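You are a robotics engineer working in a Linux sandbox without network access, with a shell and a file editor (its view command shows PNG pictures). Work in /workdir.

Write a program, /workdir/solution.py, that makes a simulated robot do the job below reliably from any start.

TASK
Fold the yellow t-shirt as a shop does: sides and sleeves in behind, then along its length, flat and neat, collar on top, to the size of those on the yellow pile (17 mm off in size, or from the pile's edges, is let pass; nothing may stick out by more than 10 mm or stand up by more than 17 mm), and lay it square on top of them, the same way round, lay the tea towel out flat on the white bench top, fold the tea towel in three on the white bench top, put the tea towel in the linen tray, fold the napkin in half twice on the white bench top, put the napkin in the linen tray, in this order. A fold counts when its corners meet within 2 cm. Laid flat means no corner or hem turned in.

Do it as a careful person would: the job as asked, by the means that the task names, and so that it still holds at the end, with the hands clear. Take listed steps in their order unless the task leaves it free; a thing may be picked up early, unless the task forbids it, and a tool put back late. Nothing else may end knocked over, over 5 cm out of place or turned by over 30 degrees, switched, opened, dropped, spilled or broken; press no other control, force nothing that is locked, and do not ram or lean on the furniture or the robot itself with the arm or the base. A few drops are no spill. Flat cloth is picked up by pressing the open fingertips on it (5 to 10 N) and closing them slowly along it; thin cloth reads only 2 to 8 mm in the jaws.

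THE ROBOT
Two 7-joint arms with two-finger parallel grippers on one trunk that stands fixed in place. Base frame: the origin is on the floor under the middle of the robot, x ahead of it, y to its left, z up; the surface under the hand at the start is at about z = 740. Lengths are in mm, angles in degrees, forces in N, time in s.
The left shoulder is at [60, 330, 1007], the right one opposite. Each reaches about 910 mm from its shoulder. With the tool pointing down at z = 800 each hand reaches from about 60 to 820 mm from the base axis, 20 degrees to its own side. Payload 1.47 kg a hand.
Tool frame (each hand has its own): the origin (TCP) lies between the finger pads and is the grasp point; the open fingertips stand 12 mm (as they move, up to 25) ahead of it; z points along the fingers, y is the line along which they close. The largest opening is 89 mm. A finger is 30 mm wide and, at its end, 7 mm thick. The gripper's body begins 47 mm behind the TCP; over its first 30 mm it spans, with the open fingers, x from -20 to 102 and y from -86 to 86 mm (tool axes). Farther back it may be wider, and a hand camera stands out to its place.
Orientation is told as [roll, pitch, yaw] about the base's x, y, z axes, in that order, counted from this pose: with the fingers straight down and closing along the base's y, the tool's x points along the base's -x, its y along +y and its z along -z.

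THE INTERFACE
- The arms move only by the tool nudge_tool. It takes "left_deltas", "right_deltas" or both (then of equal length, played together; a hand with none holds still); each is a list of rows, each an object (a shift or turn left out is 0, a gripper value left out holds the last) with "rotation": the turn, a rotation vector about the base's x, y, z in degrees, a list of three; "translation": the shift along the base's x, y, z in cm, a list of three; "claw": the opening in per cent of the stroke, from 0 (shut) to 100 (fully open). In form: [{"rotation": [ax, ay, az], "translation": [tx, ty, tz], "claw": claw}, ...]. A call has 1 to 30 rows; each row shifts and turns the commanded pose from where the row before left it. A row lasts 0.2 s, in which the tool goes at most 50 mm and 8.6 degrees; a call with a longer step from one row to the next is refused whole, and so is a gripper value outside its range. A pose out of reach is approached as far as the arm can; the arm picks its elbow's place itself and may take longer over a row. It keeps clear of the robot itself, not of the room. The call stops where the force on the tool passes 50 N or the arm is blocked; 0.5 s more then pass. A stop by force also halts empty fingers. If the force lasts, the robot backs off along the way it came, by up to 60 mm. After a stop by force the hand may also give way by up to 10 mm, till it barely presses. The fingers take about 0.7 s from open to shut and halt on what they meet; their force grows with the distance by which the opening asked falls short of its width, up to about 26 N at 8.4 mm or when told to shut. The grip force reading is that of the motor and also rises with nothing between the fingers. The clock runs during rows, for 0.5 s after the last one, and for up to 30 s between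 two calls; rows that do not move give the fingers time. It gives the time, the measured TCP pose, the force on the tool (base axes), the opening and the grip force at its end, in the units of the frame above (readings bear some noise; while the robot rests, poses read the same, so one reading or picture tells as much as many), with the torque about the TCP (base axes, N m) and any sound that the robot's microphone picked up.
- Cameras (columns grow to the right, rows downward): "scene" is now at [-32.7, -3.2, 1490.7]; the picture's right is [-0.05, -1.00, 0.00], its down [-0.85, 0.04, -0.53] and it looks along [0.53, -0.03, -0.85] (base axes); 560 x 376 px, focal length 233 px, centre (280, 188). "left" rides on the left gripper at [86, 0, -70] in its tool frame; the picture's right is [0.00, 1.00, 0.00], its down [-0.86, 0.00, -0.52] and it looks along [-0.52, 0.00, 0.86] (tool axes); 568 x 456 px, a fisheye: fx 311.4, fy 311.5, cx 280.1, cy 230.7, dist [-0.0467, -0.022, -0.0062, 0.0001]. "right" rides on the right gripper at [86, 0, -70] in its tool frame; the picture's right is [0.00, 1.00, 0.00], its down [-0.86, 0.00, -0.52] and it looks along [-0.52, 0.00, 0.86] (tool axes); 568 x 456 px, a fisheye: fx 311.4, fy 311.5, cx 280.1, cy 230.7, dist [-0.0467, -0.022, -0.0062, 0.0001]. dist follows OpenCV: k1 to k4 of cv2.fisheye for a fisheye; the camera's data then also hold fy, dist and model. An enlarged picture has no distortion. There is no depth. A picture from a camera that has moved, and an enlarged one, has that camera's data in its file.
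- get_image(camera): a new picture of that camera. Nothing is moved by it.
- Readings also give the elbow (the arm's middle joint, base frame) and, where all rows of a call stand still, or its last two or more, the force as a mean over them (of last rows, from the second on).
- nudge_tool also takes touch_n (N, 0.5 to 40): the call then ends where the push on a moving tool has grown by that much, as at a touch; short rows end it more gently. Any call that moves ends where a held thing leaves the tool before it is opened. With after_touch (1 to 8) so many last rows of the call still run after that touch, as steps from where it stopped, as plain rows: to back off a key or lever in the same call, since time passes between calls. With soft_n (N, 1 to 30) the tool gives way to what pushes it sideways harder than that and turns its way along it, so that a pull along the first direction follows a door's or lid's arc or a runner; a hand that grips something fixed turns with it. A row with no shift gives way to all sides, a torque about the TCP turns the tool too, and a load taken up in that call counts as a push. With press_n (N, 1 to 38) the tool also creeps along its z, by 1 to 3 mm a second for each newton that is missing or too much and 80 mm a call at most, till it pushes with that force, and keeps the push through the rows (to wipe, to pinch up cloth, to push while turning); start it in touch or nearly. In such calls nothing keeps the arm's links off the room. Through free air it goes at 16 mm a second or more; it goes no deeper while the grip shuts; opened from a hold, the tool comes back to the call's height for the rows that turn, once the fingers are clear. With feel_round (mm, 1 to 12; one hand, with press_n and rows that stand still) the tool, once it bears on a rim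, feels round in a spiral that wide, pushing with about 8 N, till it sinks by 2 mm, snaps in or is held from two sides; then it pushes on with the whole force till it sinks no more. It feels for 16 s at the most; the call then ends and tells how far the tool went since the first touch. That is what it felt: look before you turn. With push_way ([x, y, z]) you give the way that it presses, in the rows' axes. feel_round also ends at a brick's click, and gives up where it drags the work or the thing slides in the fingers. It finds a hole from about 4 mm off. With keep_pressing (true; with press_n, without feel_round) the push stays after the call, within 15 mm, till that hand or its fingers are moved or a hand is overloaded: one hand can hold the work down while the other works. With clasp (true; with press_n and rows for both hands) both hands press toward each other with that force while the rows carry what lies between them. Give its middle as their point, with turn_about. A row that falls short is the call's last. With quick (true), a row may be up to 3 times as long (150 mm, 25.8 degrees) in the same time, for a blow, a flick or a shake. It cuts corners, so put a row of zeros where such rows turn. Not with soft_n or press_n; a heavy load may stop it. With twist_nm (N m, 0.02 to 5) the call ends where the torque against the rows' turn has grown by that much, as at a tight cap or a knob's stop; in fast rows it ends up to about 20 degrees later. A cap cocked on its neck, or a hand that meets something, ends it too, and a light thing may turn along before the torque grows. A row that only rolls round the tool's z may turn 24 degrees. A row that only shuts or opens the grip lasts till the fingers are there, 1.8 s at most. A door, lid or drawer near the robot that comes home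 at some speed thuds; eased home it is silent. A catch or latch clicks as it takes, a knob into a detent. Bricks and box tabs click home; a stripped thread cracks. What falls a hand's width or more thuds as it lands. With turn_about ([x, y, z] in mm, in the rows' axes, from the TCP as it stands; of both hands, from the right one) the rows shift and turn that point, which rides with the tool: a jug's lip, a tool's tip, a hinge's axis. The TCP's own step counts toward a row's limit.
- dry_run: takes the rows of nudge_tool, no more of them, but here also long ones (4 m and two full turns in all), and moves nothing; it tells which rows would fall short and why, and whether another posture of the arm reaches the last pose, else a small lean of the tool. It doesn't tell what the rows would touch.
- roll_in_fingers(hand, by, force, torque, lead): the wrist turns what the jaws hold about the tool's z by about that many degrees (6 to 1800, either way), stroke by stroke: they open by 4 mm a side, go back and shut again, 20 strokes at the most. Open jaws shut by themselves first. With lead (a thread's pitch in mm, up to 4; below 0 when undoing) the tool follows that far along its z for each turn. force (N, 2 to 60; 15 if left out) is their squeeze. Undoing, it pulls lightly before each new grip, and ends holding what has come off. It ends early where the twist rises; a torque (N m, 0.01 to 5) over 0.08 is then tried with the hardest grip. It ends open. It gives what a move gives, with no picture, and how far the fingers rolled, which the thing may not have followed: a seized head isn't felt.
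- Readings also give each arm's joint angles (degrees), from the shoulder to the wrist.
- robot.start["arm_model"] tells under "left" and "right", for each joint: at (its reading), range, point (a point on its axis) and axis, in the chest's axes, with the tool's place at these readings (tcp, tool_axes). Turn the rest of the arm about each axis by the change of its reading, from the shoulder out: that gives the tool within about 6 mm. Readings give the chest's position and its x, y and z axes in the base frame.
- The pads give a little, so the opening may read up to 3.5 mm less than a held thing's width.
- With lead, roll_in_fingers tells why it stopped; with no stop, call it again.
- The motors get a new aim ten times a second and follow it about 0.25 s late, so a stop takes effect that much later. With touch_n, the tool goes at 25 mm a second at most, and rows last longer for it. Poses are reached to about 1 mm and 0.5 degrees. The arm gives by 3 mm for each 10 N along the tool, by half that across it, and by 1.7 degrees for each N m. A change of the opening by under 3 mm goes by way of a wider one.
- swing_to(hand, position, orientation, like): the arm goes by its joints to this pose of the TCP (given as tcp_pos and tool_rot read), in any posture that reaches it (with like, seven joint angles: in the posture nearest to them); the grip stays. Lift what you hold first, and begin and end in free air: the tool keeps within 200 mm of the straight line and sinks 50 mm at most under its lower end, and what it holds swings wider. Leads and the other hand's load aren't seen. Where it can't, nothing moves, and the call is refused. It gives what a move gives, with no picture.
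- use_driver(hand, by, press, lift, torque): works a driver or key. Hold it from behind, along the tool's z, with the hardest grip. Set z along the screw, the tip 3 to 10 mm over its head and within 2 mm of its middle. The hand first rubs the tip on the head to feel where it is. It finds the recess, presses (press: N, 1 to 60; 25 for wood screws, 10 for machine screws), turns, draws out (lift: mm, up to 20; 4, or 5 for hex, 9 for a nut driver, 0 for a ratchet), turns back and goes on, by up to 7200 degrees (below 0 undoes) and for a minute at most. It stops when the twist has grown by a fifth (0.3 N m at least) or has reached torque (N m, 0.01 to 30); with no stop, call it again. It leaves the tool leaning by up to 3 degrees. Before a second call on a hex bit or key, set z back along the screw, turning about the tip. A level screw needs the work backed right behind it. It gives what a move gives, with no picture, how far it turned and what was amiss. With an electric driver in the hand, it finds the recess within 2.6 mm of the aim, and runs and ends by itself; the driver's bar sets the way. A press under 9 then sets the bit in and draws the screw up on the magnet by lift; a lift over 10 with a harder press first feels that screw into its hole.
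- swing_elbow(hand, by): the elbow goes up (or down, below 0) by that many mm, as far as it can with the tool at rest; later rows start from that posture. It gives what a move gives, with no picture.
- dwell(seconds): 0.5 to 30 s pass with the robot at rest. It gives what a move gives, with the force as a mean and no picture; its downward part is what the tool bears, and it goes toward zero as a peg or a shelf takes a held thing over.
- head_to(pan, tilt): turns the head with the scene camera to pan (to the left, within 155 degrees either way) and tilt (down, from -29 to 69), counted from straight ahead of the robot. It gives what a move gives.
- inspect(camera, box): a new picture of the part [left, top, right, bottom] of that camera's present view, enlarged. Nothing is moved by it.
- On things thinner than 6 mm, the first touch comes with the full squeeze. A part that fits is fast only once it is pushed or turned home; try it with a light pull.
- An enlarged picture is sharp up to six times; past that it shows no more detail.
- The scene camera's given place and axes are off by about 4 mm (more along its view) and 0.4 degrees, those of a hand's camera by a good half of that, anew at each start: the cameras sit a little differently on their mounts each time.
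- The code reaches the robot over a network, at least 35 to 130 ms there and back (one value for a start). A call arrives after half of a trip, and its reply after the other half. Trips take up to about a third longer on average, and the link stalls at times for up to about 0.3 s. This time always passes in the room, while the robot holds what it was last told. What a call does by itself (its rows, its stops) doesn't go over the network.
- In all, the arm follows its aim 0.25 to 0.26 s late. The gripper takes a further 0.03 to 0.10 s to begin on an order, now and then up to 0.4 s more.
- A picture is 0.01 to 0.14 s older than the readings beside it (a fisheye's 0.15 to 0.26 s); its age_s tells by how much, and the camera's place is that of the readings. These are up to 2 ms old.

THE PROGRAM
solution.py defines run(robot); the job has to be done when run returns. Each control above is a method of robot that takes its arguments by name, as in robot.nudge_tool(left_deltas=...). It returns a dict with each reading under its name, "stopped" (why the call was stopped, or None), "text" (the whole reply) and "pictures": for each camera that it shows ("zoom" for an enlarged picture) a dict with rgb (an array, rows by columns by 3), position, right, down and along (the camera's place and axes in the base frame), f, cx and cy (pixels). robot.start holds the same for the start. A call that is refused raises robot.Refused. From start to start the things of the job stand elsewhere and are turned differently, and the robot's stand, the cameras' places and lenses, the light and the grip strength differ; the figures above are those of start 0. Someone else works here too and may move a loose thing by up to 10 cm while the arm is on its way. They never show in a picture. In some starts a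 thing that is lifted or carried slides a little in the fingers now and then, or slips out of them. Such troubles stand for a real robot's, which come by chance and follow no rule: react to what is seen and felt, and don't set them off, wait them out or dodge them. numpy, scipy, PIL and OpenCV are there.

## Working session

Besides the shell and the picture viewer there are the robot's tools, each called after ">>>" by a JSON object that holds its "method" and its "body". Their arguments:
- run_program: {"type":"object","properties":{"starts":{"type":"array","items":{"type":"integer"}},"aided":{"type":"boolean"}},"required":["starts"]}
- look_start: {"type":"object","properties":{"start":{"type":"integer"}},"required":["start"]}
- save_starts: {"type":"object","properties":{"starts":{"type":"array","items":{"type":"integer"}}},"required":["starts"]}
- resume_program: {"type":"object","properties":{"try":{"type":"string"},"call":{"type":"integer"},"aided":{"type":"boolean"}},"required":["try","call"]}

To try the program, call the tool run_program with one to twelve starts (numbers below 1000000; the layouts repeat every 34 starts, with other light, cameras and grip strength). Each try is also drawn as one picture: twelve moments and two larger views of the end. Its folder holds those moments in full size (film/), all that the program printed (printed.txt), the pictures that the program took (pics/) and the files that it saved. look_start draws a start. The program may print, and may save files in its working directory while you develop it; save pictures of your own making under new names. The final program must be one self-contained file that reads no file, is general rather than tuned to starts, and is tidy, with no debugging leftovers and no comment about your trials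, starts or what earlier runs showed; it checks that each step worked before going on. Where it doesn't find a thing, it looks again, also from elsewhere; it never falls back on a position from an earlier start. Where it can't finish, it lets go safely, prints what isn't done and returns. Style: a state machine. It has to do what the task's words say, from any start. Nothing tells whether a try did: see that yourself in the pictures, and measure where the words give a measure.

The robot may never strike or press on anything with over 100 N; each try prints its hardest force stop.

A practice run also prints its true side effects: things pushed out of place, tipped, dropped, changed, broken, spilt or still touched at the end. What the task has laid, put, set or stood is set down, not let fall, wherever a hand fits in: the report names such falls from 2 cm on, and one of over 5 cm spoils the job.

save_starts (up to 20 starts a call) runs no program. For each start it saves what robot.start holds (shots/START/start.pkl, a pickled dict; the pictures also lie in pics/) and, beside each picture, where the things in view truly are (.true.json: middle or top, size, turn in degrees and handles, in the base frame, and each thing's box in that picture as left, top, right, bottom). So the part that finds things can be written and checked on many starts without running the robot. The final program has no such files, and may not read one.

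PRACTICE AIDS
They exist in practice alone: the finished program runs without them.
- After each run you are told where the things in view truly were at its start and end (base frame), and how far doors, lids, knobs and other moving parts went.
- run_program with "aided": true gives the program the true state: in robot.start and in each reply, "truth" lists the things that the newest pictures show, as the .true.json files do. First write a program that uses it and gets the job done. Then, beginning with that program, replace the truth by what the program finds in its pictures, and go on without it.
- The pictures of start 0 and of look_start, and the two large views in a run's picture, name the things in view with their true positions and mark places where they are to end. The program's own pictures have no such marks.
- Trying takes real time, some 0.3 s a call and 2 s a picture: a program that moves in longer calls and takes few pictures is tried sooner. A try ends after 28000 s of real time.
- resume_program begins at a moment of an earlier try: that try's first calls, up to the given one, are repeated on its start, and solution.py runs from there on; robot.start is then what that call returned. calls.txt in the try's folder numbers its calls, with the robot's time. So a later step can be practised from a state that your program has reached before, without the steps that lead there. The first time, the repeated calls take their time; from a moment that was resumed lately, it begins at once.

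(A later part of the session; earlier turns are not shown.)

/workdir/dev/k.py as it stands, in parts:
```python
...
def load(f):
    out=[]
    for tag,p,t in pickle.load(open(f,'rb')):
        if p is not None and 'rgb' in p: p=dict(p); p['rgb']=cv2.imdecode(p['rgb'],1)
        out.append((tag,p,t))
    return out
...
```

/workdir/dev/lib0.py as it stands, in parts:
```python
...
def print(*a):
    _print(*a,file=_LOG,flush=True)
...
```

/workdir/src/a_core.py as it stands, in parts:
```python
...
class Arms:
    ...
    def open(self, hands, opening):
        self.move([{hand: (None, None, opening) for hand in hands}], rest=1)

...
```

```bash
cd /workdir; cat src/d_shirt.py src/e_linen.py
```

```text
# ---------------------------------------------------------------- the t-shirt

PILE_HEIGHT = 42.0
BENCH_DEPTH = 740.0
SIDE_FOLD = 84.0            # from the shirt's centre line to the middle of each side fold
SIDE_TAPER = {1: 2.7, -1: 1.8}      # the folds close in toward the collar, where the sleeves push them out
HEM_SHARE = 0.468           # the share of the shirt's length that goes underneath
FOLD_INSET = 17.0           # from the sides to the hands on the cross fold
FOLD_OPENING = 60.0
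FOLD_ROLL = 48.0
FOLD_TOE = 8.0
FOLD_DRAG = 15.0
FOLD_SPEED = 80.0
FOLD_HANG = 195.0           # how far the shirt hangs below the fingertips
GRIP_BEHIND = 96.0          # from the folded shirt's middle back to the fingertips on the fold
LIFT_SPEED = 150.0
PAT_AHEAD = 72.0
PAT_IN = 0.0
PRINT_BEHIND = 33.0         # from the folded shirt's middle back to its two outer flowers

# The ridge's way for each side, as (distance outward, height, roll): up and in, then down and out.
TUCKS = {1: ([(-30, 60), (-140, 180)], [(30, 24, 20), (55, 10, 20)]),
         -1: ([(-25, 60), (-70, 130), (-145, 168)], [(-100, 140), (-45, 83, 15), (-8, 21, 30), (10, 10, 30)])}


def shirt_frame(outline):
    """The box round the unfolded length of the shirt, with its near end on the hem."""
    frame = outline.extent(0)
    right, left = outline.span(frame, 40 - frame.long / 2, 200 - frame.long / 2)
    frame = outline.edge(Box(frame.at(0, (right + left) / 2), 0, frame.long, left - right))
    right, left = outline.span(frame, 40 - frame.long / 2, 200 - frame.long / 2)
    long = outline.extent(frame.direction).long
    return Box(frame.at((long - frame.long) / 2, (right + left) / 2), frame.direction, long, left - right)


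def tuck_side(arms, frame, side):
    """Folds the side and sleeve beyond the fold line in behind the shirt."""
    middle = frame.at(210 - frame.long / 2, side * SIDE_FOLD)
    outward = frame.direction + (90 - SIDE_TAPER[side]) * side
    near, far = ("right", "left") if middle[1] - 65 * side > 0 else ("left", "right")
    ridge = Ridge(arms, **{near: (175 * side, -90 * side, 0), far: (-175 * side, -90 * side, 0)})
    held = ridge.pinch(middle, outward, 32, thickness=4, clear=6)
    if held:
        up, down = TUCKS[side]
        ridge.sweep(middle, outward, up, speed=150)
        ridge.sweep(middle, outward, down, speed=120)
        ahead, height, roll = down[-1]
        ridge.release(middle + unit(outward) * ahead, outward, height - 6, roll, opening=31)
    else:
        ridge.release(middle, outward, 4, 0, ahead=0)
    arms.stow((near, far) if side * SIDE[near] < 0 else (far, near))
    return held


def flowers(picture, near, height):
    """The middle of the shirt's two outer flowers and the direction of its collar, or None."""
    red, purple = (choose(picture.outlines(colour, height, 120), near) for colour in ("red", "purple"))
    if red is None or purple is None or not 35 < length(red.middle - purple.middle) < 85:
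        return None
    return (red.middle + purple.middle) / 2, bearing(red.middle - purple.middle) - 90


def find_pile(eyes, shirt, guess=None):
    """The box of the pile's top, directed toward the collar."""
    if guess is None:
        eyes.arms.stow()
        places = [outline.middle for outline in eyes.take().outlines("yellow", PILE_HEIGHT - 15)
                  if length(outline.middle - shirt.middle) > 200] + [np.array([720.0, -330.0])]
    else:
        places = [guess.middle]
    for xy in places:
        for _ in range(3):
            picture = eyes.from_above("right", xy, PILE_HEIGHT, 300)
            picture.hide(shirt.grown(4))
            outline = choose(picture.outlines("yellow", PILE_HEIGHT - 10), xy)
            if outline is None:
                break
            if length(outline.middle - xy) < 25:
                red = choose(picture.outlines("red", PILE_HEIGHT, 120), outline.middle)
                box = outline.box(0 if red is None else bearing(red.middle - outline.middle) - 135)
                if 190 < box.long < 250 and 155 < box.wide < 210:
                    return Box(box.middle, nearest(box.direction), box.long, box.wide)
            xy = outline.middle
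    raise Failed("the pile is not in sight")


def room(box, obstacles):
    """The least gap between a box and some points."""
    return float((np.abs(box.local(obstacles)) - [box.long / 2, box.wide / 2]).max(1).min())


def room_along(route, obstacles):
    return min(room(start.toward(stop, share), obstacles)
               for start, stop in zip(route, route[1:]) for share in np.linspace(0, 1, 12))


def route_out(pile, obstacles):
    """Boxes that lead the pile, clear of other things, to where both hands can lay the shirt on it."""
    def strain(box):
        axes = orient(box.direction + 90, -FOLD_TOE, -FOLD_ROLL)
        tips = np.r_[box.at(box.long / 2 + FOLD_DRAG, 70), BENCH_Z + PILE_HEIGHT + FOLD_HANG + 35]
        return max(0.0, wrist_distance("left", tips - axes[:, 2] * tip_ahead(0), axes) - WRIST_REACH)

    ends = [pile.moved((x, y), direction) for x in range(540, 780, 15) for y in range(-380, 0, 8) for direction in range(-12, 9, 4)]
    gaps = [room(end, obstacles) for end in ends]
    costs = [strain(end) + 1.5 * max(0.0, 38 - gap) + length(end.middle - pile.middle) / 12 + max(0.0, 620 - end.middle[0]) / 8
             + abs(end.direction - pile.direction) / 3 if gap > 16 else np.inf for end, gap in zip(ends, gaps)]
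    for index in np.argsort(costs)[:min(400, np.isfinite(costs).sum())]:
        end, least = ends[index], min(room(pile, obstacles), gaps[index], 32) - 3
        for out, back in ((0, 0), (0, 50), (20, 50), (0, 100), (30, 100), (30, 150), (30, 200)):
            route = [pile, pile.moved(pile.middle + [out, 0]), end.moved(end.at(back)), end]
            if room_along(route, obstacles) >= least:
                return route
    raise Failed("there is no free way to bring the pile within reach")


def route_home(pile, home, obstacles):
    """Boxes that lead the pile forward, to the right and forward again, back to its place."""
    least = min(room(pile, obstacles), room(home, obstacles), 28) - 3
    turn, options = home.direction - pile.direction, []
    for first in range(0, 240, 15):
        for last in range(-30, 240, 15):
            start, stop = pile.at(first), home.at(-last)
            across = length(stop - start)
            total = max(first + across + max(last, 0), 6 * abs(turn), 1.0)
            route = [pile, pile.moved(start, pile.direction + turn * first / total),
                     pile.moved(stop, pile.direction + turn * (first + across) / total), home]
            slant = abs(nearest(bearing(stop - start) + 90 - (route[1].direction + route[2].direction) / 2, 0, 180))
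            cost = (slant * min(1.0, across / 40) + max(0.0, start[0] - 720, stop[0] - 720) / 4 + max(0, -last)
                    + 4 * (first > 0) + 4 * (last > 0))
            options.append((cost, route if last > 0 else route[:3]))
    options.sort(key=lambda option: option[0])
    return next((route for _, route in options if room_along(route, obstacles) >= least), options[0][1])


def draw_pile(arms, route):
    """Slides the bare pile along a route by pressing on its top."""
    rub(arms, "right", [(box.at(-20), box.direction) for box in route], PILE_HEIGHT, 9.0)


def push_pile(arms, start, stop):
    """Pushes the pile from one box to another with the open fingertips, low down on the side that trails."""
    ahead, left = start.toward(stop, 0.5).local(stop.middle)
    if ahead > abs(left):
        spot, away, heading, tilt = np.array([-start.long / 2 - 8, -start.long / 2 * left / ahead]), np.array([-1, 0]), 0, 35
    else:
        side = -np.sign(left)
        spot, away = np.array([-start.wide / 2 * ahead / abs(left), side * (start.wide / 2 + 18)]), np.array([0, side])
        heading, tilt = 90 * side, 0
    spot = np.where(away == 0, np.clip(spot, -35, 35), spot)

    def at(share, gap, height):
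        box = start.toward(stop, share)
        return {"right": (*pose("right", box.at(*spot + away * gap), height, box.direction + heading, tilt, 0, STROKE), STROKE)}

    arms.swing("right", at(0, 35, 130)["right"])
    arms.move([at(0, 35, 90)], rest=1)
    if arms.move([at(0, 35, 4)], touch_n=6) is None:
        arms.move([at(share, 0, 4) for share in np.linspace(0, 1, 6)], speed=60, turn=15)
        arms.move([at(1, 25, 4)])
    arms.shift(["right"], (0, 0, 120))


def fold_onto_pile(arms, frame, pile):
    """Folds the narrowed shirt across and lays it on the pile."""
    middle, toward_hem = frame.at((HEM_SHARE - 0.5) * frame.long), frame.direction + 180
    grip = max(frame.wide / 2 - FOLD_INSET, 66.0)
    ridge = Ridge(arms, left=(-grip, -90, 0), right=(grip, 90, 0))
    if not ridge.pinch(middle, toward_hem, FOLD_OPENING, thickness=8, clear=14):
        ridge.release(middle, toward_hem, 8, 0, ahead=0)
        withdraw(arms)
        return False
    ridge = Ridge(arms, left=(-grip, -90, -FOLD_TOE), right=(grip, 90, -FOLD_TOE))
    ridge.sweep(middle, toward_hem, [(-25, 60, 10), (-90, 150, 25), (-150, 240, 40), (-160, 275, FOLD_ROLL)], speed=LIFT_SPEED)
    end, forward = pile.at(-GRIP_BEHIND), pile.direction + 180
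    ridge.lay(end, forward, FOLD_HANG, PILE_HEIGHT + 8, FOLD_ROLL, floor=PILE_HEIGHT, drag=FOLD_DRAG, speed=FOLD_SPEED)
    ridge.release(end, forward, PILE_HEIGHT - 4, FOLD_ROLL, opening=30, ahead=35)
    return True


def pat_fold(arms, pile):
    """Presses the cross fold flat."""
    ridge = Ridge(arms, left=(-62, -90, -5), right=(62, 90, -5))
    ridge.sweep(pile.at(-85), pile.direction + 180, [(0, PILE_HEIGHT + 90, 0, 30), (0, PILE_HEIGHT + 35, 0, 30)])
    arms.shift(HANDS, (0, 0, -33), touch_n=5)
    arms.shift(HANDS, (0, 0, 70), (0, 70, 90))


def pat_shoulders(arms, pile):
    """Pats the shoulders in flush with the pile's sides, with the backs of the shut fingers."""
    def at(gap, height):
        return {hand: (*pose(hand, pile.at(PAT_AHEAD, SIDE[hand] * (pile.wide / 2 + 11 + gap)), height, pile.direction, 15), 0)
                for hand in HANDS}

    for hand, goal in at(60, 130).items():
        arms.swing(hand, goal)
    arms.move([at(55, 100), at(55, 25)])
    arms.move([at(0, 25), at(-PAT_IN, PILE_HEIGHT + 4)] if PAT_IN else [at(0, 25)], speed=50, rest=1)
    arms.move([at(25, PILE_HEIGHT + 8), at(70, 130)], speed=120)


def find_stack(eyes, guess):
    """The box of the pile with the shirt on it."""
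    picture = eyes.from_above("right", guess.middle, PILE_HEIGHT, 320)
    outline = choose(picture.outlines("yellow", PILE_HEIGHT + 20), guess.middle)
    if outline is None:
        raise Failed("the pile is not in sight")
    box = outline.box(guess.direction)
    return guess.moved(box.middle, box.direction)


def return_pile(arms, eyes, pile, home, obstacles):
    """Pushes the pile back to its place, leg by leg; tells whether it got there."""
    goals = [home.moved(home.middle + [ahead, 0]) for ahead in (0, 8, 16, 24)]
    goal = next((goal for goal in goals if room(goal, obstacles) > 30), goals[-1])
    for _ in range(7):
        if length(pile.middle - home.middle) < 30 and abs(pile.direction - home.direction) < 16:
            return True
        stop = next((box for box in route_home(pile, goal, obstacles) if length(box.middle - pile.middle) > 14), None)
        if stop is None:
            break
        push_pile(arms, pile, stop)
        pile = find_stack(eyes, stop)
    return length(pile.middle - home.middle) < 42 and abs(pile.direction - home.direction) < 26
# ---------------------------------------------------------------- the tea towel

TOWEL_LONG, TOWEL_WIDE = 435.0, 290.0
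CORNER_IN = 18.0
APEX_IN, APEX_OPENING = 14.0, 50.0
SPREAD_ROLL, SPREAD_HEIGHT, SPREAD_OPENING = -12.0, 22.0, 40.0
THIRD_AT = 298.0            # from the towel's near end to the ridge that is laid on that end
THIRD_INSET = 22.0
THIRD_OPENING = 60.0
THIRD_LIFT, THIRD_LATE, THIRD_END = 60.0, 88.0, -18.0
THIRD_ROLL = 30.0
EDGE_IN, EDGE_OPENING, EDGE_ROLL, EDGE_DROP, EDGE_TILT, EDGE_PACE = 20.0, 64.0, 0.0, 3.5, 0.0, 4.5
TRAY_RIM = 30.0


def pull_apart(arms, heap, lane):
    """Stretches the towel between two opposite corners and lays it down as a triangle.

    The right hand keeps its corner.
    """
    near, far = heap.extreme(-135) + unit(42) * CORNER_IN, heap.extreme(60) - unit(45) * 41
    if not (pinch(arms, {"right": (near, -45, 0)}, 56) and pinch(arms, {"left": (far, -45, 0)}, 60, clear=14)):
        return False
    arms.move([{"right": pose("right", near + [17, -62], 135, -45), "left": pose("left", far + [10, -48], 135, -45)}])
    ridge, middle = Ridge(arms, left=(195, 0, 0), right=(-195, 0, 0)), np.array([450.0, lane + 15])
    ridge.carry([(middle, 0, 315)])
    ridge.tauten(middle, 0, 315, 70, 2.0)
    ridge.sweep(middle, 0, [(170, 285), (90, 195), (-60, 45), (-110, 5)], speed=150)
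    held = ridge.held()
    arms.open(["left"], 45)
    arms.shift(["left"], (0, 0, 130))
    arms.stow(["left"])
    return held


def hang_and_lay(arms, triangle, start):
    """Takes the corner next to the held one, lets the towel hang from both and lays it out from the start on."""
    held, apex = arms.tip("right")[:2], triangle.extreme(-20)
    direction = bearing(apex - held) - 90
    spot = apex + unit(direction - 135) * APEX_IN
    if not (0.7 < length(spot - held) / TOWEL_WIDE < 1.05 and pinch(arms, {"left": (spot, direction - 45, 0)}, APEX_OPENING)):
        return False
    half, middle = min(length(spot - held), TOWEL_WIDE - 40) / 2, (spot + held) / 2
    ridge = Ridge(arms, left=(half, -45, 0), right=(-half, 45, 0))
    ridge.carry([(middle, direction, 120), ((middle + start) / 2 + [40, 0], direction / 2, 330), (start, 0, TOWEL_LONG + 50)])
    ridge.tauten(start, 0, TOWEL_LONG + 50, 30, 1.5)
    held, end = ridge.held(), TOWEL_LONG + 45
    ridge.sweep(start, 0, [(70, TOWEL_LONG - 25), (110, TOWEL_LONG - 45), (end - 220, 230), (end - 70, 70, SPREAD_ROLL / 2),
                           (end, SPREAD_HEIGHT, SPREAD_ROLL)], speed=160)
    arms.open(HANDS, SPREAD_OPENING)
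    arms.shift(HANDS, (0, 0, 20), (0, 15, 100), speed=130)
    return held


def flat_box(outline, long, wide):
    """The box of a cloth of that size that lies flat, or None."""
    box = outline.sides(outline.box())
    box = box if (box.long > box.wide) == (long > wide) or long == wide else box.turned(1)
    fits = abs(box.long - long) < 20 and abs(box.wide - wide) < 20
    return box if fits and outline.outside(box.corners()).max() < 20 else None


def fold_in_three(arms, box):
    """Pinches up the line at two thirds and lays it on the near end, so that the thirds lie in a Z."""
    toward, end = box.direction + 180, box.at(-box.long / 2)
    middle, grip = box.at(THIRD_AT - box.long / 2), box.wide / 2 - THIRD_INSET
    ridge = Ridge(arms, left=(-grip, -90, 0), right=(grip, 90, 0))
    held = ridge.pinch(middle, toward, THIRD_OPENING, help_up=25)
    if held:
        ridge.sweep(end, toward, [(20 - THIRD_AT, 50), (-170, THIRD_LIFT), (-70, THIRD_LATE, THIRD_ROLL / 2),
                                  (THIRD_END - 12, THIRD_LATE / 2, THIRD_ROLL), (THIRD_END, 6, THIRD_ROLL)], speed=130)
        ridge.release(end + unit(toward) * THIRD_END, toward, 5, THIRD_ROLL)
    else:
        ridge.sweep(middle, toward, [(0, 4)])
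        ridge.release(middle, toward, 4, 0, ahead=0)
    withdraw(arms, apart=0)
    return held


def find_tray(eyes, guess=None, colours="wood"):
    """The box of the tray's rim, directed across it and away from the left shoulder, or as the guess is."""
    if guess is None:
        eyes.arms.stow()
        places = [outline.middle for outline in eyes.take().outlines("wood", TRAY_RIM) if outline.middle[1] > 200]
    else:
        places = [guess.middle]
    for xy in places[:2] + [np.array([700.0, 540.0])]:
        for _ in range(3):
            outline = choose(eyes.from_above("left", xy, TRAY_RIM, 400).outlines(colours, TRAY_RIM - 1), xy)
            if outline is None:
                break
            box = outline.box()
            box = box if box.long < box.wide else box.turned(1)
            if length(box.middle - xy) < 40 and 170 < box.long < 250 and 300 < box.wide < 400:
                near = bearing(box.middle - SHOULDER["left"][:2]) if guess is None else guess.direction
                return box.moved(box.middle, nearest(box.direction, near, 180))
            xy = box.middle
    raise Failed("the linen tray is not in sight")


def tray_route(home, parked):
    """Boxes that lead the tray away from the walls, turn it and bring it across the bench."""
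    pivot = np.array([parked.middle[0], np.clip(home.middle[1] - 60, parked.middle[1] + 330, parked.middle[1] + 420)])
    turns = np.linspace(home.direction, parked.direction, math.ceil(abs(home.direction - parked.direction) / 12) + 1)
    return [home] + [home.moved(pivot, direction) for direction in turns] + [parked]


def slide_tray(arms, route):
    """Takes the tray by its near side and slides it along a route; tells whether it was held all the way."""
    home = max(route, key=lambda box: box.middle[1])
    aside = np.clip(home.local(SHOULDER["left"][:2])[1] / 4, -110, 110) * (length(home.at(-home.long / 2) - SHOULDER["left"][:2]) > 660)
    turn = 90 if home.direction < 15 else -90

    def at(box, height):
        return {"left": pose("left", box.at(3 - box.long / 2, aside), height, box.direction + turn)}

    arms.swing("left", at(route[0], 110)["left"])
    arms.move([{"left": (*at(route[0], TRAY_RIM + 14)["left"], 26)}], rest=3)
    held = arms.move([at(route[0], 13)], touch_n=5) is None
    if held:
        arms.play({"left": [{"claw": 0}]})
        held = arms.opening("left") > 2 and arms.move([at(box, 13) for box in route[1:]], speed=110, turn=25, rest=1) is None
        arms.open(["left"], 22)
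    arms.shift(["left"], (0, 0, 100))
    return held


def carry_towel(arms, box, tray):
    """Takes the folded towel by its far fold, which holds all layers, and lays it in the tray."""
    spot, hang = box.at(box.long / 2 - EDGE_IN), box.long - EDGE_IN - EDGE_OPENING / 2
    grip = box.wide / 2 - THIRD_INSET - 3
    ridge = Ridge(arms, left=(grip, 90, EDGE_TILT), right=(-grip, -90, EDGE_TILT))
    held = ridge.pinch(spot, box.direction, EDGE_OPENING, thickness=2, clear=10, pace=EDGE_PACE, drop=EDGE_DROP)
    if held:
        end = tray.at(hang + 20 - box.long / 2)
        ridge.sweep(spot, box.direction, [(-10, 50), (-40, hang + 45)], speed=130)
        ridge.lay(end, tray.direction, hang, 11, EDGE_ROLL, floor=10, drag=20, speed=100)
        held = ridge.held()
        ridge.release(end, tray.direction, 10, EDGE_ROLL, ahead=25)
    else:
        ridge.release(spot, box.direction, 5, 0, ahead=0)
    withdraw(arms)
    return held


# ---------------------------------------------------------------- the napkin

NAPKIN_SIZE = 270.0
SLIDE_AHEAD = 45.0
HALF_INSET = 22.0
HALF_OPENING = 72.0
NAPKIN_ROLL = 48.0
NAPKIN_TILT, NAPKIN_PACE = 14.0, 3.5
QUARTER_AT = 35.0           # from the first crease to the hand on the second
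QUARTER_OPENING, QUARTER_TILT, QUARTER_DRAG, QUARTER_ROLL = 64.0, 14.0, 70.0, 45.0
CREASE_IN, CREASE_OPENING, CREASE_ROLL, CREASE_DROP, CREASE_DRAG = 10.0, 44.0, 30.0, 2.5, 40.0


def fetch_napkin(arms, box, lane, place):
    """Slides the napkin along a lane in front of the pile to where both hands reach it."""
    route = [box, box.moved((lane, box.middle[1]), 0), box.moved((lane, max(box.middle[1], place[1] - 90)), 0), box.moved(place, 0)]
    rub(arms, "right", [(step.at(0, SLIDE_AHEAD), step.direction) for step in route], 0, 2.0, heading=-90)


def lay_double(ridge, middle, direction, end, toward, hang, roll, drag):
    """Lifts a ridge till both halves hang free, and lays them out on each other."""
    ridge.sweep(middle, direction, [(0, 50), (-20, hang + 45)], speed=130)
    ridge.lay(end, toward, hang, 4, roll, drag=drag)
    held = ridge.held()
    ridge.release(end, toward, 3, roll)
    return held


def fold_in_half(arms, box):
    """Folds the napkin so that the crease lies on the left."""
    grip, direction = box.long / 2 - HALF_INSET, box.direction + 90
    ridge = Ridge(arms, left=(grip, -90, NAPKIN_TILT), right=(-grip, -90, NAPKIN_TILT))
    held = ridge.pinch(box.middle, direction, HALF_OPENING, help_up=35, pace=NAPKIN_PACE)
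    if held:
        held = lay_double(ridge, box.middle, direction, box.at(0, 100), direction, (box.wide - HALF_OPENING) / 2 + 6, NAPKIN_ROLL, 35)
    else:
        ridge.sweep(box.middle, direction, [(0, 4)])
        ridge.release(box.middle, direction, 4, 0, ahead=0)
    withdraw(arms)
    return held


def fold_in_quarters(arms, box):
    """Folds the halved napkin across and turns it, so that the second crease lies on the left."""
    spot, direction = box.at(0, box.wide / 2 - QUARTER_AT), box.direction + 180
    ridge = Ridge(arms, left=(0, -90, QUARTER_TILT))
    hang = math.hypot((box.long - QUARTER_OPENING) / 2, box.wide - QUARTER_AT) + 5
    held = ridge.pinch(spot, direction, QUARTER_OPENING, thickness=2, clear=8, pace=NAPKIN_PACE)
    ridge = Ridge(arms, left=(0, -90, 0))
    held = held and lay_double(ridge, spot, direction, box.at(15, 90), 90, hang, QUARTER_ROLL, QUARTER_DRAG)
    withdraw(arms, ["left"])
    return held


def carry_napkin(arms, box, tray):
    """Takes the folded napkin by its second crease, which holds all layers, and lays it on the towel."""
    spot, hang = box.at(box.long / 2 - CREASE_IN), box.long
    ridge = Ridge(arms, left=(0, -90, 0))
    held = ridge.pinch(spot, box.direction, CREASE_OPENING, thickness=2, clear=14, pace=NAPKIN_PACE, drop=CREASE_DROP)
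    if held:
        toward, end = tray.direction + 90, tray.at(0, 45)
        ridge.sweep(spot, box.direction, [(10, 50), (30, hang + 70)], speed=130)
        ridge.lay(end, toward, hang, 19, CREASE_ROLL, floor=12, drag=CREASE_DRAG, speed=100)
        held = ridge.held()
        ridge.release(end, toward, 18, CREASE_ROLL, ahead=15)
    else:
        ridge.release(spot, box.direction, 5, 0, ahead=0)
    withdraw(arms, ["left"])
    return held
```

```bash
cd /workdir; cat dev/hook.py dev/s5.py dev/n1.py dev/var.py dev/e1.py dev/b.sh dev/post.sh dev/w.py
```

```text
# ---- dev hooks
import time, pickle, builtins, traceback
np.set_printoptions(precision=1, suppress=True, linewidth=200)
_LOG=open('log.txt','w'); _T0=time.time(); _KEEP=[]; _A=[None]; TAG=['']
def log(*a): builtins.print(*[round(x,1) if isinstance(x,float) else x for x in a],file=_LOG,flush=True)
def stamp(): return f"[{_A[0].readings['clock']:.0f}/{time.time()-_T0:.0f}]"
def truth(name): return [t for t in _A[0].readings.get('truth',[]) if t['name']==name]
def dump(): pickle.dump(_KEEP,open('keep.pkl','wb'))
STARTS= {0: [440, 466, 1000], 1: [425, 183, 1073], 2: [460, 446, 985], 3: [408, 220, 1031], 4: [410, 214, 1024], 5: [503, 418, 1041], 6: [404, 226, 1078], 7: [389, 346, 1063], 8: [387, 254, 1074], 9: [381, 420, 1063], 10: [426, 425, 1087], 11: [410, 215, 1065], 12: [477, 450, 1014], 13: [410, 214, 1041], 14: [391, 248, 1068], 15: [482, 370, 1012], 16: [428, 175, 1076], 17: [476, 407, 1068], 18: [425, 323, 1002], 19: [417, 200, 1075], 20: [431, 261, 1078], 21: [500, 414, 996], 22: [415, 205, 1053], 23: [419, 379, 1087], 24: [442, 371, 987], 25: [419, 197, 1023], 26: [426, 266, 1012], 27: [419, 196, 1075], 28: [452, 454, 1009], 29: [484, 420, 999], 30: [468, 234, 982], 31: [451, 404, 1087], 32: [456, 450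, 1048], 33: [443, 230, 979]}
def layout(robot):
    p=np.array(robot.start['left_tcp_pos'])
    return min(STARTS,key=lambda s:np.linalg.norm(p-STARTS[s]))
_call=Arms.call
def _logged(self,name,**kw):
    _A[0]=self
    r=_call(self,name,**kw)
    st=r.get('stopped')
    if st and 'as much as was asked' not in st: log('  STOP',stamp(),TAG[0],name,st[:130])
    tx=r.get('text') or ''
    if not st and 'short' in tx: log('  SHORT',stamp(),TAG[0],tx[max(0,tx.index('short')-80):][:220].replace('\n',' '))
    if name in('get_image','inspect'):
        p=dict(r['pictures']['zoom' if name=='inspect' else kw['camera']]); p['rgb']=cv2.imencode('.png',np.ascontiguousarray(p['rgb']))[1]
        _KEEP.append((TAG[0]+':'+kw['camera'][0]+('z' if name=='inspect' else ''),p,r.get('truth')))
    if kw.get('press_n')==2.5: log('  pinch',stamp(),*[f"{h[0]}{self.opening(h)}" for h in HANDS if h+'_deltas' in kw])
    return r
Arms.call=_logged
def note(tag,obj): _KEEP.append((tag,None,obj))
def bx(b): return f"({b.middle[0]:.0f},{b.middle[1]:.0f}) {b.direction:.1f}deg {b.long:.0f}x{b.wide:.0f}"
Box.__repr__=bx
def guarded(f,*a):
    try: f(*a)
    except Exception as e: log('EXC',stamp(),repr(e)[:250],[l.strip()[-60:] for l in traceback.format_exc().split('\n') if 'line' in l][-5:-1])
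def state(tag,eyes,near,look=True):
    TAG[0]=tag
    s=find_stack(eyes,near) if look else None
    b=sorted(truth('folded yellow t-shirt'),key=lambda t:-t['centre'][2]); t=truth('yellow t-shirt')
    P=Box(b[0]['centre'][:2],nearest(b[0]['yaw']+90,0,180),229,189) if b else near
    L=lambda x:P.local(np.array(x)[...,:2]).round().astype(int).tolist()
    log(' ',tag,stamp(),'pile',P,'seen',s and (L(s.middle),round(s.direction-P.direction,1)),*(['cor',L(t[0]['corners']),'top',t[0]['top_z']-782] if t else []))
    return s,P
def shirt(arms):
    eyes=Eyes(arms); arms.stow(); arms.call('head_to',pan=0,tilt=58); TAG[0]='cal'; eyes.calibrate()
    TAG[0]='flat'; f=shirt_frame(eyes.find('t-shirt','yellow',2)); body=f.wide
    tuck_side(arms,f,1)
    TAG[0]='one'; g=shirt_frame(eyes.find('t-shirt','yellow',4))
    tuck_side(arms,Box(g.at(0,(body-g.wide)/2),g.direction,g.long,body),-1)
    TAG[0]='two'; o=eyes.find('t-shirt','yellow',7); g=o.sides(o.box()); g2=o.extent(g.direction); g=Box(g.at(g.local(g2.middle)[0]),g.direction,g2.long,g.wide); log(' two',stamp(),g,[np.round(o.span(g,s,s+80)) for s in(-200,-40,100)])
    TAG[0]='nap'; nap=eyes.find('napkin','pink').points[::4]
    TAG[0]='pile'; home=find_pile(eyes,g2); ob=np.r_[nap,o.points[::4]]; r=route_out(home,ob); log(' route',r[0],r[-1])
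    draw_pile(arms,r); TAG[0]='park'; pile=find_pile(eyes,g2,r[-1])
    if length(pile.middle-r[-1].middle)>12 or abs(pile.direction-r[-1].direction)>5:
        log(' off',pile); draw_pile(arms,[pile,r[-1]]); pile=find_pile(eyes,g2,r[-1])
    log(' parked',stamp(),pile,[(b['centre'],b['yaw']+90) for b in truth('folded yellow t-shirt')])
    TAG[0]='fold'; arms.stow(); fold_onto_pile(arms,g,pile); withdraw(arms,['left'])
    state('laid',eyes,pile); TAG[0]='pat'; arms.stow()
    if PATF:
        for h,goal in Ridge(arms,left=(-70,-90,-5),right=(70,90,-5)).poses(pile.at(-85),pile.direction+180,PILE_HEIGHT+110).items(): arms.swing(h,goal)
        pat_fold(arms,pile)
    pat_shoulders(arms,pile); arms.stow(['left']); s,P=state('patted',eyes,pile)
    _pp=push_pile
    def pp(arms,a,b):
        log('   push',a,'->',b); _pp(arms,a,b)
    globals()['push_pile']=pp
    TAG[0]='ret'; ok=return_pile(arms,eyes,pile,home,nap); log(' home',ok,home); state('back',eyes,home)
def run(robot):
    L=layout(robot)
    V={0:dict(),1:dict(FOLD_TOE=0,PAT_IN=6),2:dict(FOLD_TOE=16),3:dict(FOLD_INSET=11,PAT_IN=10),4:dict(FOLD_INSET=25,PATF=0),5:dict(LIFT_SPEED=70,PAT_IN=6),
       6:dict(SIDE_TAPER={1:3,-1:2}),7:dict(SIDE_TAPER={1:4,-1:3},SIDE_FOLD=82,PATF=0),9:dict(FOLD_SPEED=45,PAT_AHEAD=90),11:dict(FOLD_DRAG=40,FOLD_TOE=16,PAT_IN=14),12:dict(FOLD_ROLL=62,FOLD_INSET=12,FOLD_DRAG=0),31:dict(FOLD_OPENING=72,FOLD_HANG=189,FOLD_TOE=0,PAT_IN=10,PAT_AHEAD=90)}[L]
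    globals().update(dict(PATF=1),**V); log('L',L,V)
    guarded(shirt,Arms(robot)); dump()
PILES={15:[772,-306,-62], 17:[755,-325,-59], 0: [632.0, -317.0, -88.0], 2: [754.0, -271.0, -101.0], 3: [645.0, -354.0, -90.0], 4: [828.0, -337.0, -99.0], 5: [794.0, -233.0, -95.0], 8: [650.0, -355.0, -87.0], 12: [730.0, -322.0, -56.0], 19: [711.0, -428.0, -86.0], 29: [653.0, -318.0, -84.0], 1: [771, -314, -68], 6: [810, -400, -81], 7: [639, -357, -81], 9: [766, -290, -113], 11: [692, -431, -92], 31: [881, -225, -85], 10: [709, -313, -80], 26: [696, -411, -75]}
def away(arms):
    c=truth('yellow t-shirt')[0]['centre']
    pinch(arms,{'right':(np.array([c[0]+20,c[1]]),0,0)},40,thickness=3)
    arms.move([{'right':([c[0],c[1],1100],)},{'right':([760,-560,1080],orient(0,40))},{'right':([840,-660,850],)}],speed=240); arms.open(['right'],60)
    arms.move([{'right':([640,-480,1000],orient(0))}],speed=240)
def cor(name):
    t=truth(name)[0]; return np.array(t['own_corners'])[:,:2],int(t['top_z']-740),t.get('lies_open')
def D(c,i,j): return round(length(c[i]-c[j]))
def spread(c): return max(D(c,i,j) for i in range(4) for j in range(4))
def I(x): return np.round(x).astype(int).tolist()
def towel(arms,eyes,front,lane,home,parked):
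    TAG[0]='heap'; o=eyes.find('tea towel','blue',5)
    if not pull_apart(arms,o,lane): return log(' pull failed')
    TAG[0]='tri'; o=eyes.scan('blue',2)
    if not hang_and_lay(arms,o,np.array([max(280,front+10),lane])): return log(' hang failed')
    TAG[0]='flat'; o=eyes.find('tea towel','blue',1); c,top,op=cor('tea towel'); b=o.sides(o.box())
    log(' flat',b,I(o.outside(b.corners())),'sides',[D(c,i,(i+1)%4) for i in range(4)],'top',top,str(op))
    pass
    if not fold_in_three(arms,b): return log(' three failed')
    TAG[0]='three'; o=eyes.find('tea towel','blue',5); e=b.at(-b.long/2)[0]; b=o.sides(o.box()); c,top,op=cor('tea towel')
    log(' three',b,'slid',round(e-b.at(-b.long/2)[0]),'DCBA',I(b.local(c)),'top',top)
    TAG[0]='fetch'; parked.middle[0]=max(parked.middle[0],b.corners()[:,0].max()+145); ok=slide_tray(arms,tray_route(home,parked)); tray=find_tray(eyes,parked); log(' parked',ok,tray,'err',I(tray.middle-parked.middle))
    TAG[0]='carry'; ok=carry_towel(arms,b,tray)
    TAG[0]='tray1'; eyes.from_above('left',tray.middle,15,330); c,top,op=cor('tea towel'); log(' tray',ok,'DCBA',I(tray.local(c)),'top',top,str(op))
    return tray
def napkin(arms,eyes,front,tray,pile):
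    TAG[0]='nap'; o=eyes.find('napkin','pink'); x=max(front+160,400); fetch_napkin(arms,o.box(),float(np.clip(pile-155,front+140,x)),np.array([x,-50.]))
    TAG[0]='slid'; o=eyes.find('napkin','pink'); b=o.sides(o.box()); log(' slid',b)
    if not fold_in_half(arms,b): return log(' half failed')
    TAG[0]='half'; o=eyes.find('napkin','pink',2); b=o.sides(o.box()); c,top,op=cor('napkin'); log(' half',b,I(b.local(c)),'top',top)
    if not fold_in_quarters(arms,b): return log(' quarter failed')
    TAG[0]='quart'; o=eyes.find('napkin','pink',4); b=o.sides(o.box(90)); c,top,op=cor('napkin'); log(' quart',b,'SPREAD',spread(c),I(b.local(c)),'top',top,str(op))
    if tray is None: return
    ok=carry_napkin(arms,b,tray)
    TAG[0]='tray2'; eyes.from_above('left',tray.middle,15,280); c,top,op=cor('napkin'); log(' tray',ok,'SPREAD',spread(c),I(tray.local(c)),'top',top,str(op))
def clear(arms):
    arms.open(HANDS,45)
    for h in HANDS:
        if arms.position(h)[2]<900: arms.shift([h],(0,30,120))
def job(arms):
    eyes=Eyes(arms); arms.stow(); arms.call('head_to',pan=0,tilt=58); TAG[0]='cal'; eyes.calibrate(); front=eyes.front_edge()
    TAG[0]='nap'; nap=eyes.find('napkin','pink'); lane=max(25,nap.extreme(90)[1]+265,60); eyes.take(); away(arms)
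    TAG[0]='tray'; home=find_tray(eyes); lane=min(lane,home.corners()[:,1].min()-215)
    p=PILES[L_[0]]; p=Box(p[:2],p[2]+90,229,189); lane=max(lane,p.corners()[:,1].max()+195); parked=home.moved((max(front+160,400)+270,lane),0); log(' lane',round(lane),'home',home)
    T=[None]; guarded(lambda:T.__setitem__(0,towel(arms,eyes,front,lane,home,parked))); clear(arms); guarded(napkin,arms,eyes,front,T[0],p.corners()[:,0].min())
    if T[0]: clear(arms); arms.stow(); TAG[0]='back'; t=find_tray(eyes,T[0],'wood blue pink'); ok=slide_tray(arms,[t]+tray_route(home,parked)[-2::-1]); t=find_tray(eyes,home,'wood blue pink'); log(' back',stamp(),ok,I(t.middle-home.middle),round(t.direction-home.direction,1))
L_=[0]
def run(robot):
    L=L_[0]=layout(robot)
    V=VARIANTS[L]; globals().update(V); log('L',L,' '.join(f"{k.lower().replace('opening','op')}={v}" for k,v in V.items()))
    guarded(job,Arms(robot)); dump()
VARIANTS={0:dict(),
 2:dict(EDGE_DROP=2.5,QUARTER_AT=28,CREASE_DROP=0,HALF_OPENING=60),
 3:dict(EDGE_DROP=5,QUARTER_AT=45,QUARTER_DRAG=110,CREASE_IN=4,CREASE_OPENING=36),
 5:dict(EDGE_DROP=7,QUARTER_AT=55,QUARTER_TILT=-14,HALF_OPENING=50),
 8:dict(EDGE_IN=12,EDGE_OPENING=48,QUARTER_AT=35,QUARTER_OPENING=48,CREASE_IN=16,CREASE_OPENING=56),
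 10:dict(EDGE_IN=12,EDGE_OPENING=48,EDGE_DROP=5,QUARTER_AT=28,QUARTER_TILT=0,QUARTER_DRAG=40,HALF_OPENING=60),
 11:dict(EDGE_TILT=-12,QUARTER_AT=45,QUARTER_TILT=-14,QUARTER_OPENING=78,CREASE_DROP=4),
 12:dict(EDGE_TILT=-12,EDGE_DROP=5,QUARTER_AT=20,QUARTER_DRAG=110,NAPKIN_TILT=22,HALF_OPENING=60),
 15:dict(EDGE_IN=28,EDGE_OPENING=80,QUARTER_AT=55,QUARTER_OPENING=78,CREASE_DRAG=80),
 17:dict(EDGE_IN=10,EDGE_OPENING=64,QUARTER_AT=35,QUARTER_ROLL=25,NAPKIN_TILT=8,CREASE_ROLL=10),
 26:dict(EDGE_IN=6,EDGE_OPENING=36,QUARTER_AT=40,QUARTER_TILT=25,HALF_OPENING=50,NAPKIN_TILT=22,CREASE_ROLL=45),
 29:dict(EDGE_IN=28,EDGE_OPENING=80,EDGE_DROP=5,EDGE_PACE=9,QUARTER_AT=40,QUARTER_OPENING=48,QUARTER_TILT=-14,CREASE_IN=0,CREASE_OPENING=40)}
V=[(72,9,0,6.5,0),(72,3.2,0,6.5,0),(72,3.2,2,6.5,0),(72,20,0,5,0),(72,9,0,2.5,0),(72,3.2,0,9,0),(72,9,0,6.5,16),(72,3.2,0,6.5,16),(44,9,0,6.5,0),(44,3.2,0,6.5,0),(86,6,0,6.5,0),(72,9,0,6.5,35)]
STS=[0,2,3,5,8,10,11,12,15,17,26,29]
def nap(arms):
    arms.call('get_image',camera='scene'); t=truth('napkin')
    if not t: arms.call('get_image',camera='right'); t=truth('napkin')
    t=t[0]; return np.array(t['own_corners'])[:,:2],t['top_z']-740
def job(arms):
    i=STS.index(layout(arms.robot)); arms.call('head_to',pan=-25,tilt=58)
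    c,top=nap(arms); m=c.mean(0); d=bearing(c[3]+c[2]-c[1]-c[0]); b=Box(m,d,270,270); h='right'
    if i%2:
        b2=b.moved(m+[0,50],d); rub(arms,h,[(s.at(0,45),s.direction) for s in (b,b2)],0,2.0,heading=-90); c,top=nap(arms); b=Box(c.mean(0),d,270,270)
    for k,(u,v) in enumerate([(0,-65),(0,65),(-95,-65),(-95,65),(95,65),(95,-65)]):
        n=(i+5*k)%12; op,step,hold,f,tilt=V[n]; xy=b.at(u,v)
        at=lambda z:{h:(*pose(h,xy,z,d,tilt,0,op),op)}
        if k==0: arms.swing(h,at(70)[h])
        arms.move([at(25)],rest=2); arms.move([at(4)],speed=130,rest=2); _,t0=nap(arms)
        widths=np.linspace(op,5.6,max(1,round((op-5.6)/step))+1)[1:]; creep={"translation":[0,0,-0.01]}
        rows=[STILL]*7+[r for w in widths for r in [dict(creep,claw=claw(w))]+[creep]*hold]+[creep]
        arms.play({h:rows},press_n=f); fz=arms.readings['right_ft_force'][2]
        arms.play({h:[STILL,{"claw":0},STILL]},press_n=2.4); w=arms.opening(h); _,t1=nap(arms)
        arms.play({h:[STILL]+[dict(creep,claw=claw(x)) for x in np.linspace(8,op+3,10)]+[STILL]*2},press_n=3.5)
        arms.shift([h],(0,0,25)); c,t2=nap(arms)
        log('V',n,V[n],'slid',i%2,'k',k,'w',w,'fz',fz,'tops',t0,t1,t2,'sides',[round(length(c[j]-c[(j+1)%4])) for j in range(4)])
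def run(robot): guarded(job,Arms(robot))
#!/bin/bash
cd /workdir; dev/mk.sh src/a_core.py src/b_vision.py src/c_cloth.py src/d_shirt.py src/e_linen.py "$@" && python3 dev/names.py; date
#!/bin/bash
# post.sh N : keep the pickles of run N and print its logs
cd /workdir; date; n=$(printf %03d $1); mkdir -p keep/r$1
for d in $(ls -d runs/${n}_start* | sort -t t -k3 -n); do s=${d##*start}; cp $d/keep.pkl keep/r$1/$s.pkl 2>/dev/null; cat $d/log.txt | sed -e 's/array//g' -e 's/np.float64//g' -e 's/\.0\b//g' -e 's/, /,/g' | awk '/^  pinch/{printf " p(%s %s)",$3,$4; next}{printf "\n%s",$0}' | cut -c1-330; done
import sys; sys.path.insert(0,'/workdir/dev')
from k import *
# usage: w.py dir cols scale tags [starts]
d,cols,scale,tags=sys.argv[1],int(sys.argv[2]),float(sys.argv[3]),sys.argv[4].split(',')
import os,re
fs=sorted(glob.glob(f'/workdir/keep/{d}/*.pkl'),key=lambda f:int(os.path.basename(f)[:-4]))
if len(sys.argv)>5: fs=[f'/workdir/keep/{d}/{s}.pkl' for s in sys.argv[5:]]
ims=[];labs=[]
for f in fs:
    K=load(f)
    for t in tags:
        m=[(tag,p) for tag,p,_ in K if p is not None and re.fullmatch(t,tag)]
        if m:
            im=m[-1][1]['rgb']; h,w=im.shape[:2]; s=min(480/w,400/h); im=cv2.resize(im,None,fx=s,fy=s,interpolation=cv2.INTER_AREA)
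            c=np.zeros((400,480,3),np.uint8); c[:im.shape[0],:im.shape[1]]=im[:400,:480]
        else: c=np.zeros((400,480,3),np.uint8)
        ims.append(c); labs.append(os.path.basename(f)[:-4]+' '+(m[-1][0] if m else t))
show(ims,cols,scale,labs)
```

View /workdir/view/a.png

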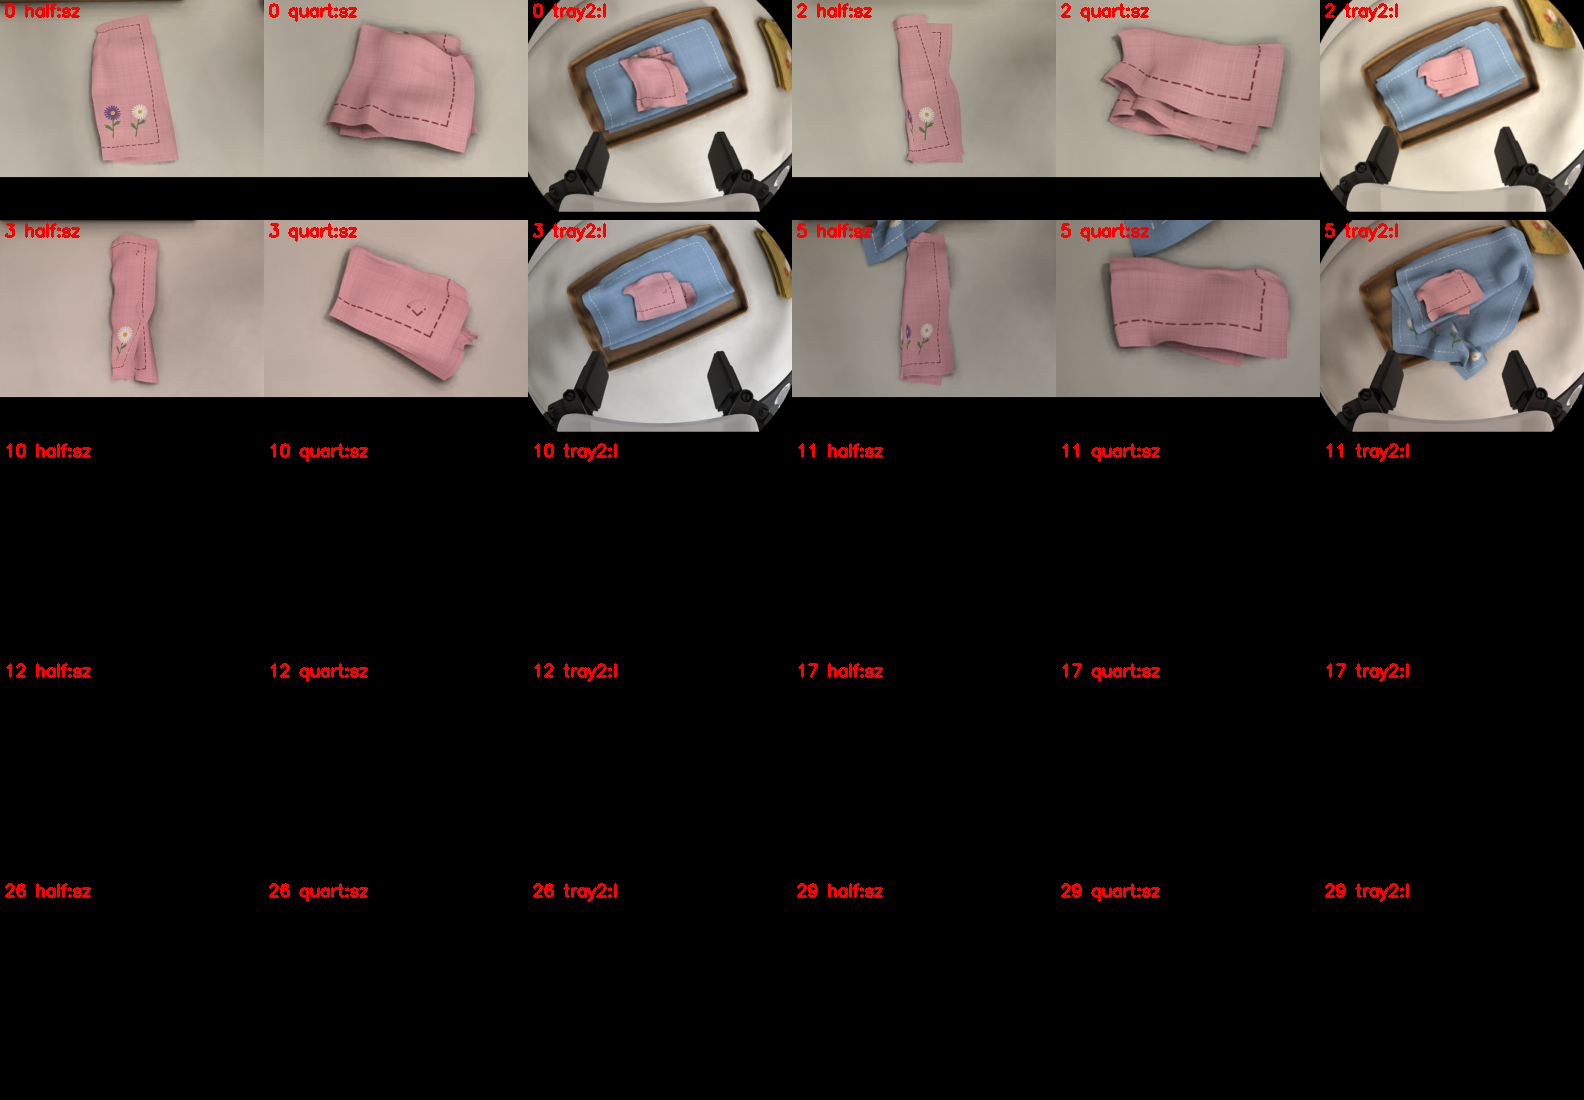

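```bash
cd /workdir; ls runs | tail -14; cat runs/028_start0/printed.txt | tail -30; python3 - <<'E'
import json,glob
f=glob.glob('shots/0/pics/*scene*.true.json')
print(f)
for t in json.load(open(f[0])) if isinstance(json.load(open(f[0])),list) else json.load(open(f[0])).values():
    print(str(t)[:600])
E
```

```text
027_start5
027_start8
028_start0
028_start10
028_start11
028_start12
028_start15
028_start17
028_start2
028_start26
028_start29
028_start3
028_start5
028_start8
['shots/0/pics/000_scene.true.json']
0.0
[{'name': 'yellow t-shirt', 'centre': [456.0, 120.0, 742.0], 'corners': [[225.0, 287.0, 742.0], [225.0, -46.0, 742.0], [571.0, -132.0, 743.0], [571.0, 372.0, 743.0]], 'top_z': 748.0, 'own_corners': [[225.0, 287.0, 742.0], [225.0, -46.0, 742.0], [571.0, -132.0, 743.0], [571.0, 372.0, 743.0]], 'lies_open': 1.0, 'neck': [659.0, 120.0, 742.0], 'box': [178, 141, 306, 246]}, {'name': 'tea towel', 'centre': [357.0, 483.0, 758.0], 'corners': [[313.0, 605.0, 741.0], [280.0, 355.0, 741.0], [442.0, 343.0, 756.0], [388.0, 618.0, 752.0]], 'top_z': 802.0, 'own_corners': [[300.0, 550.0, 741.0], [388.0, 618.0
```

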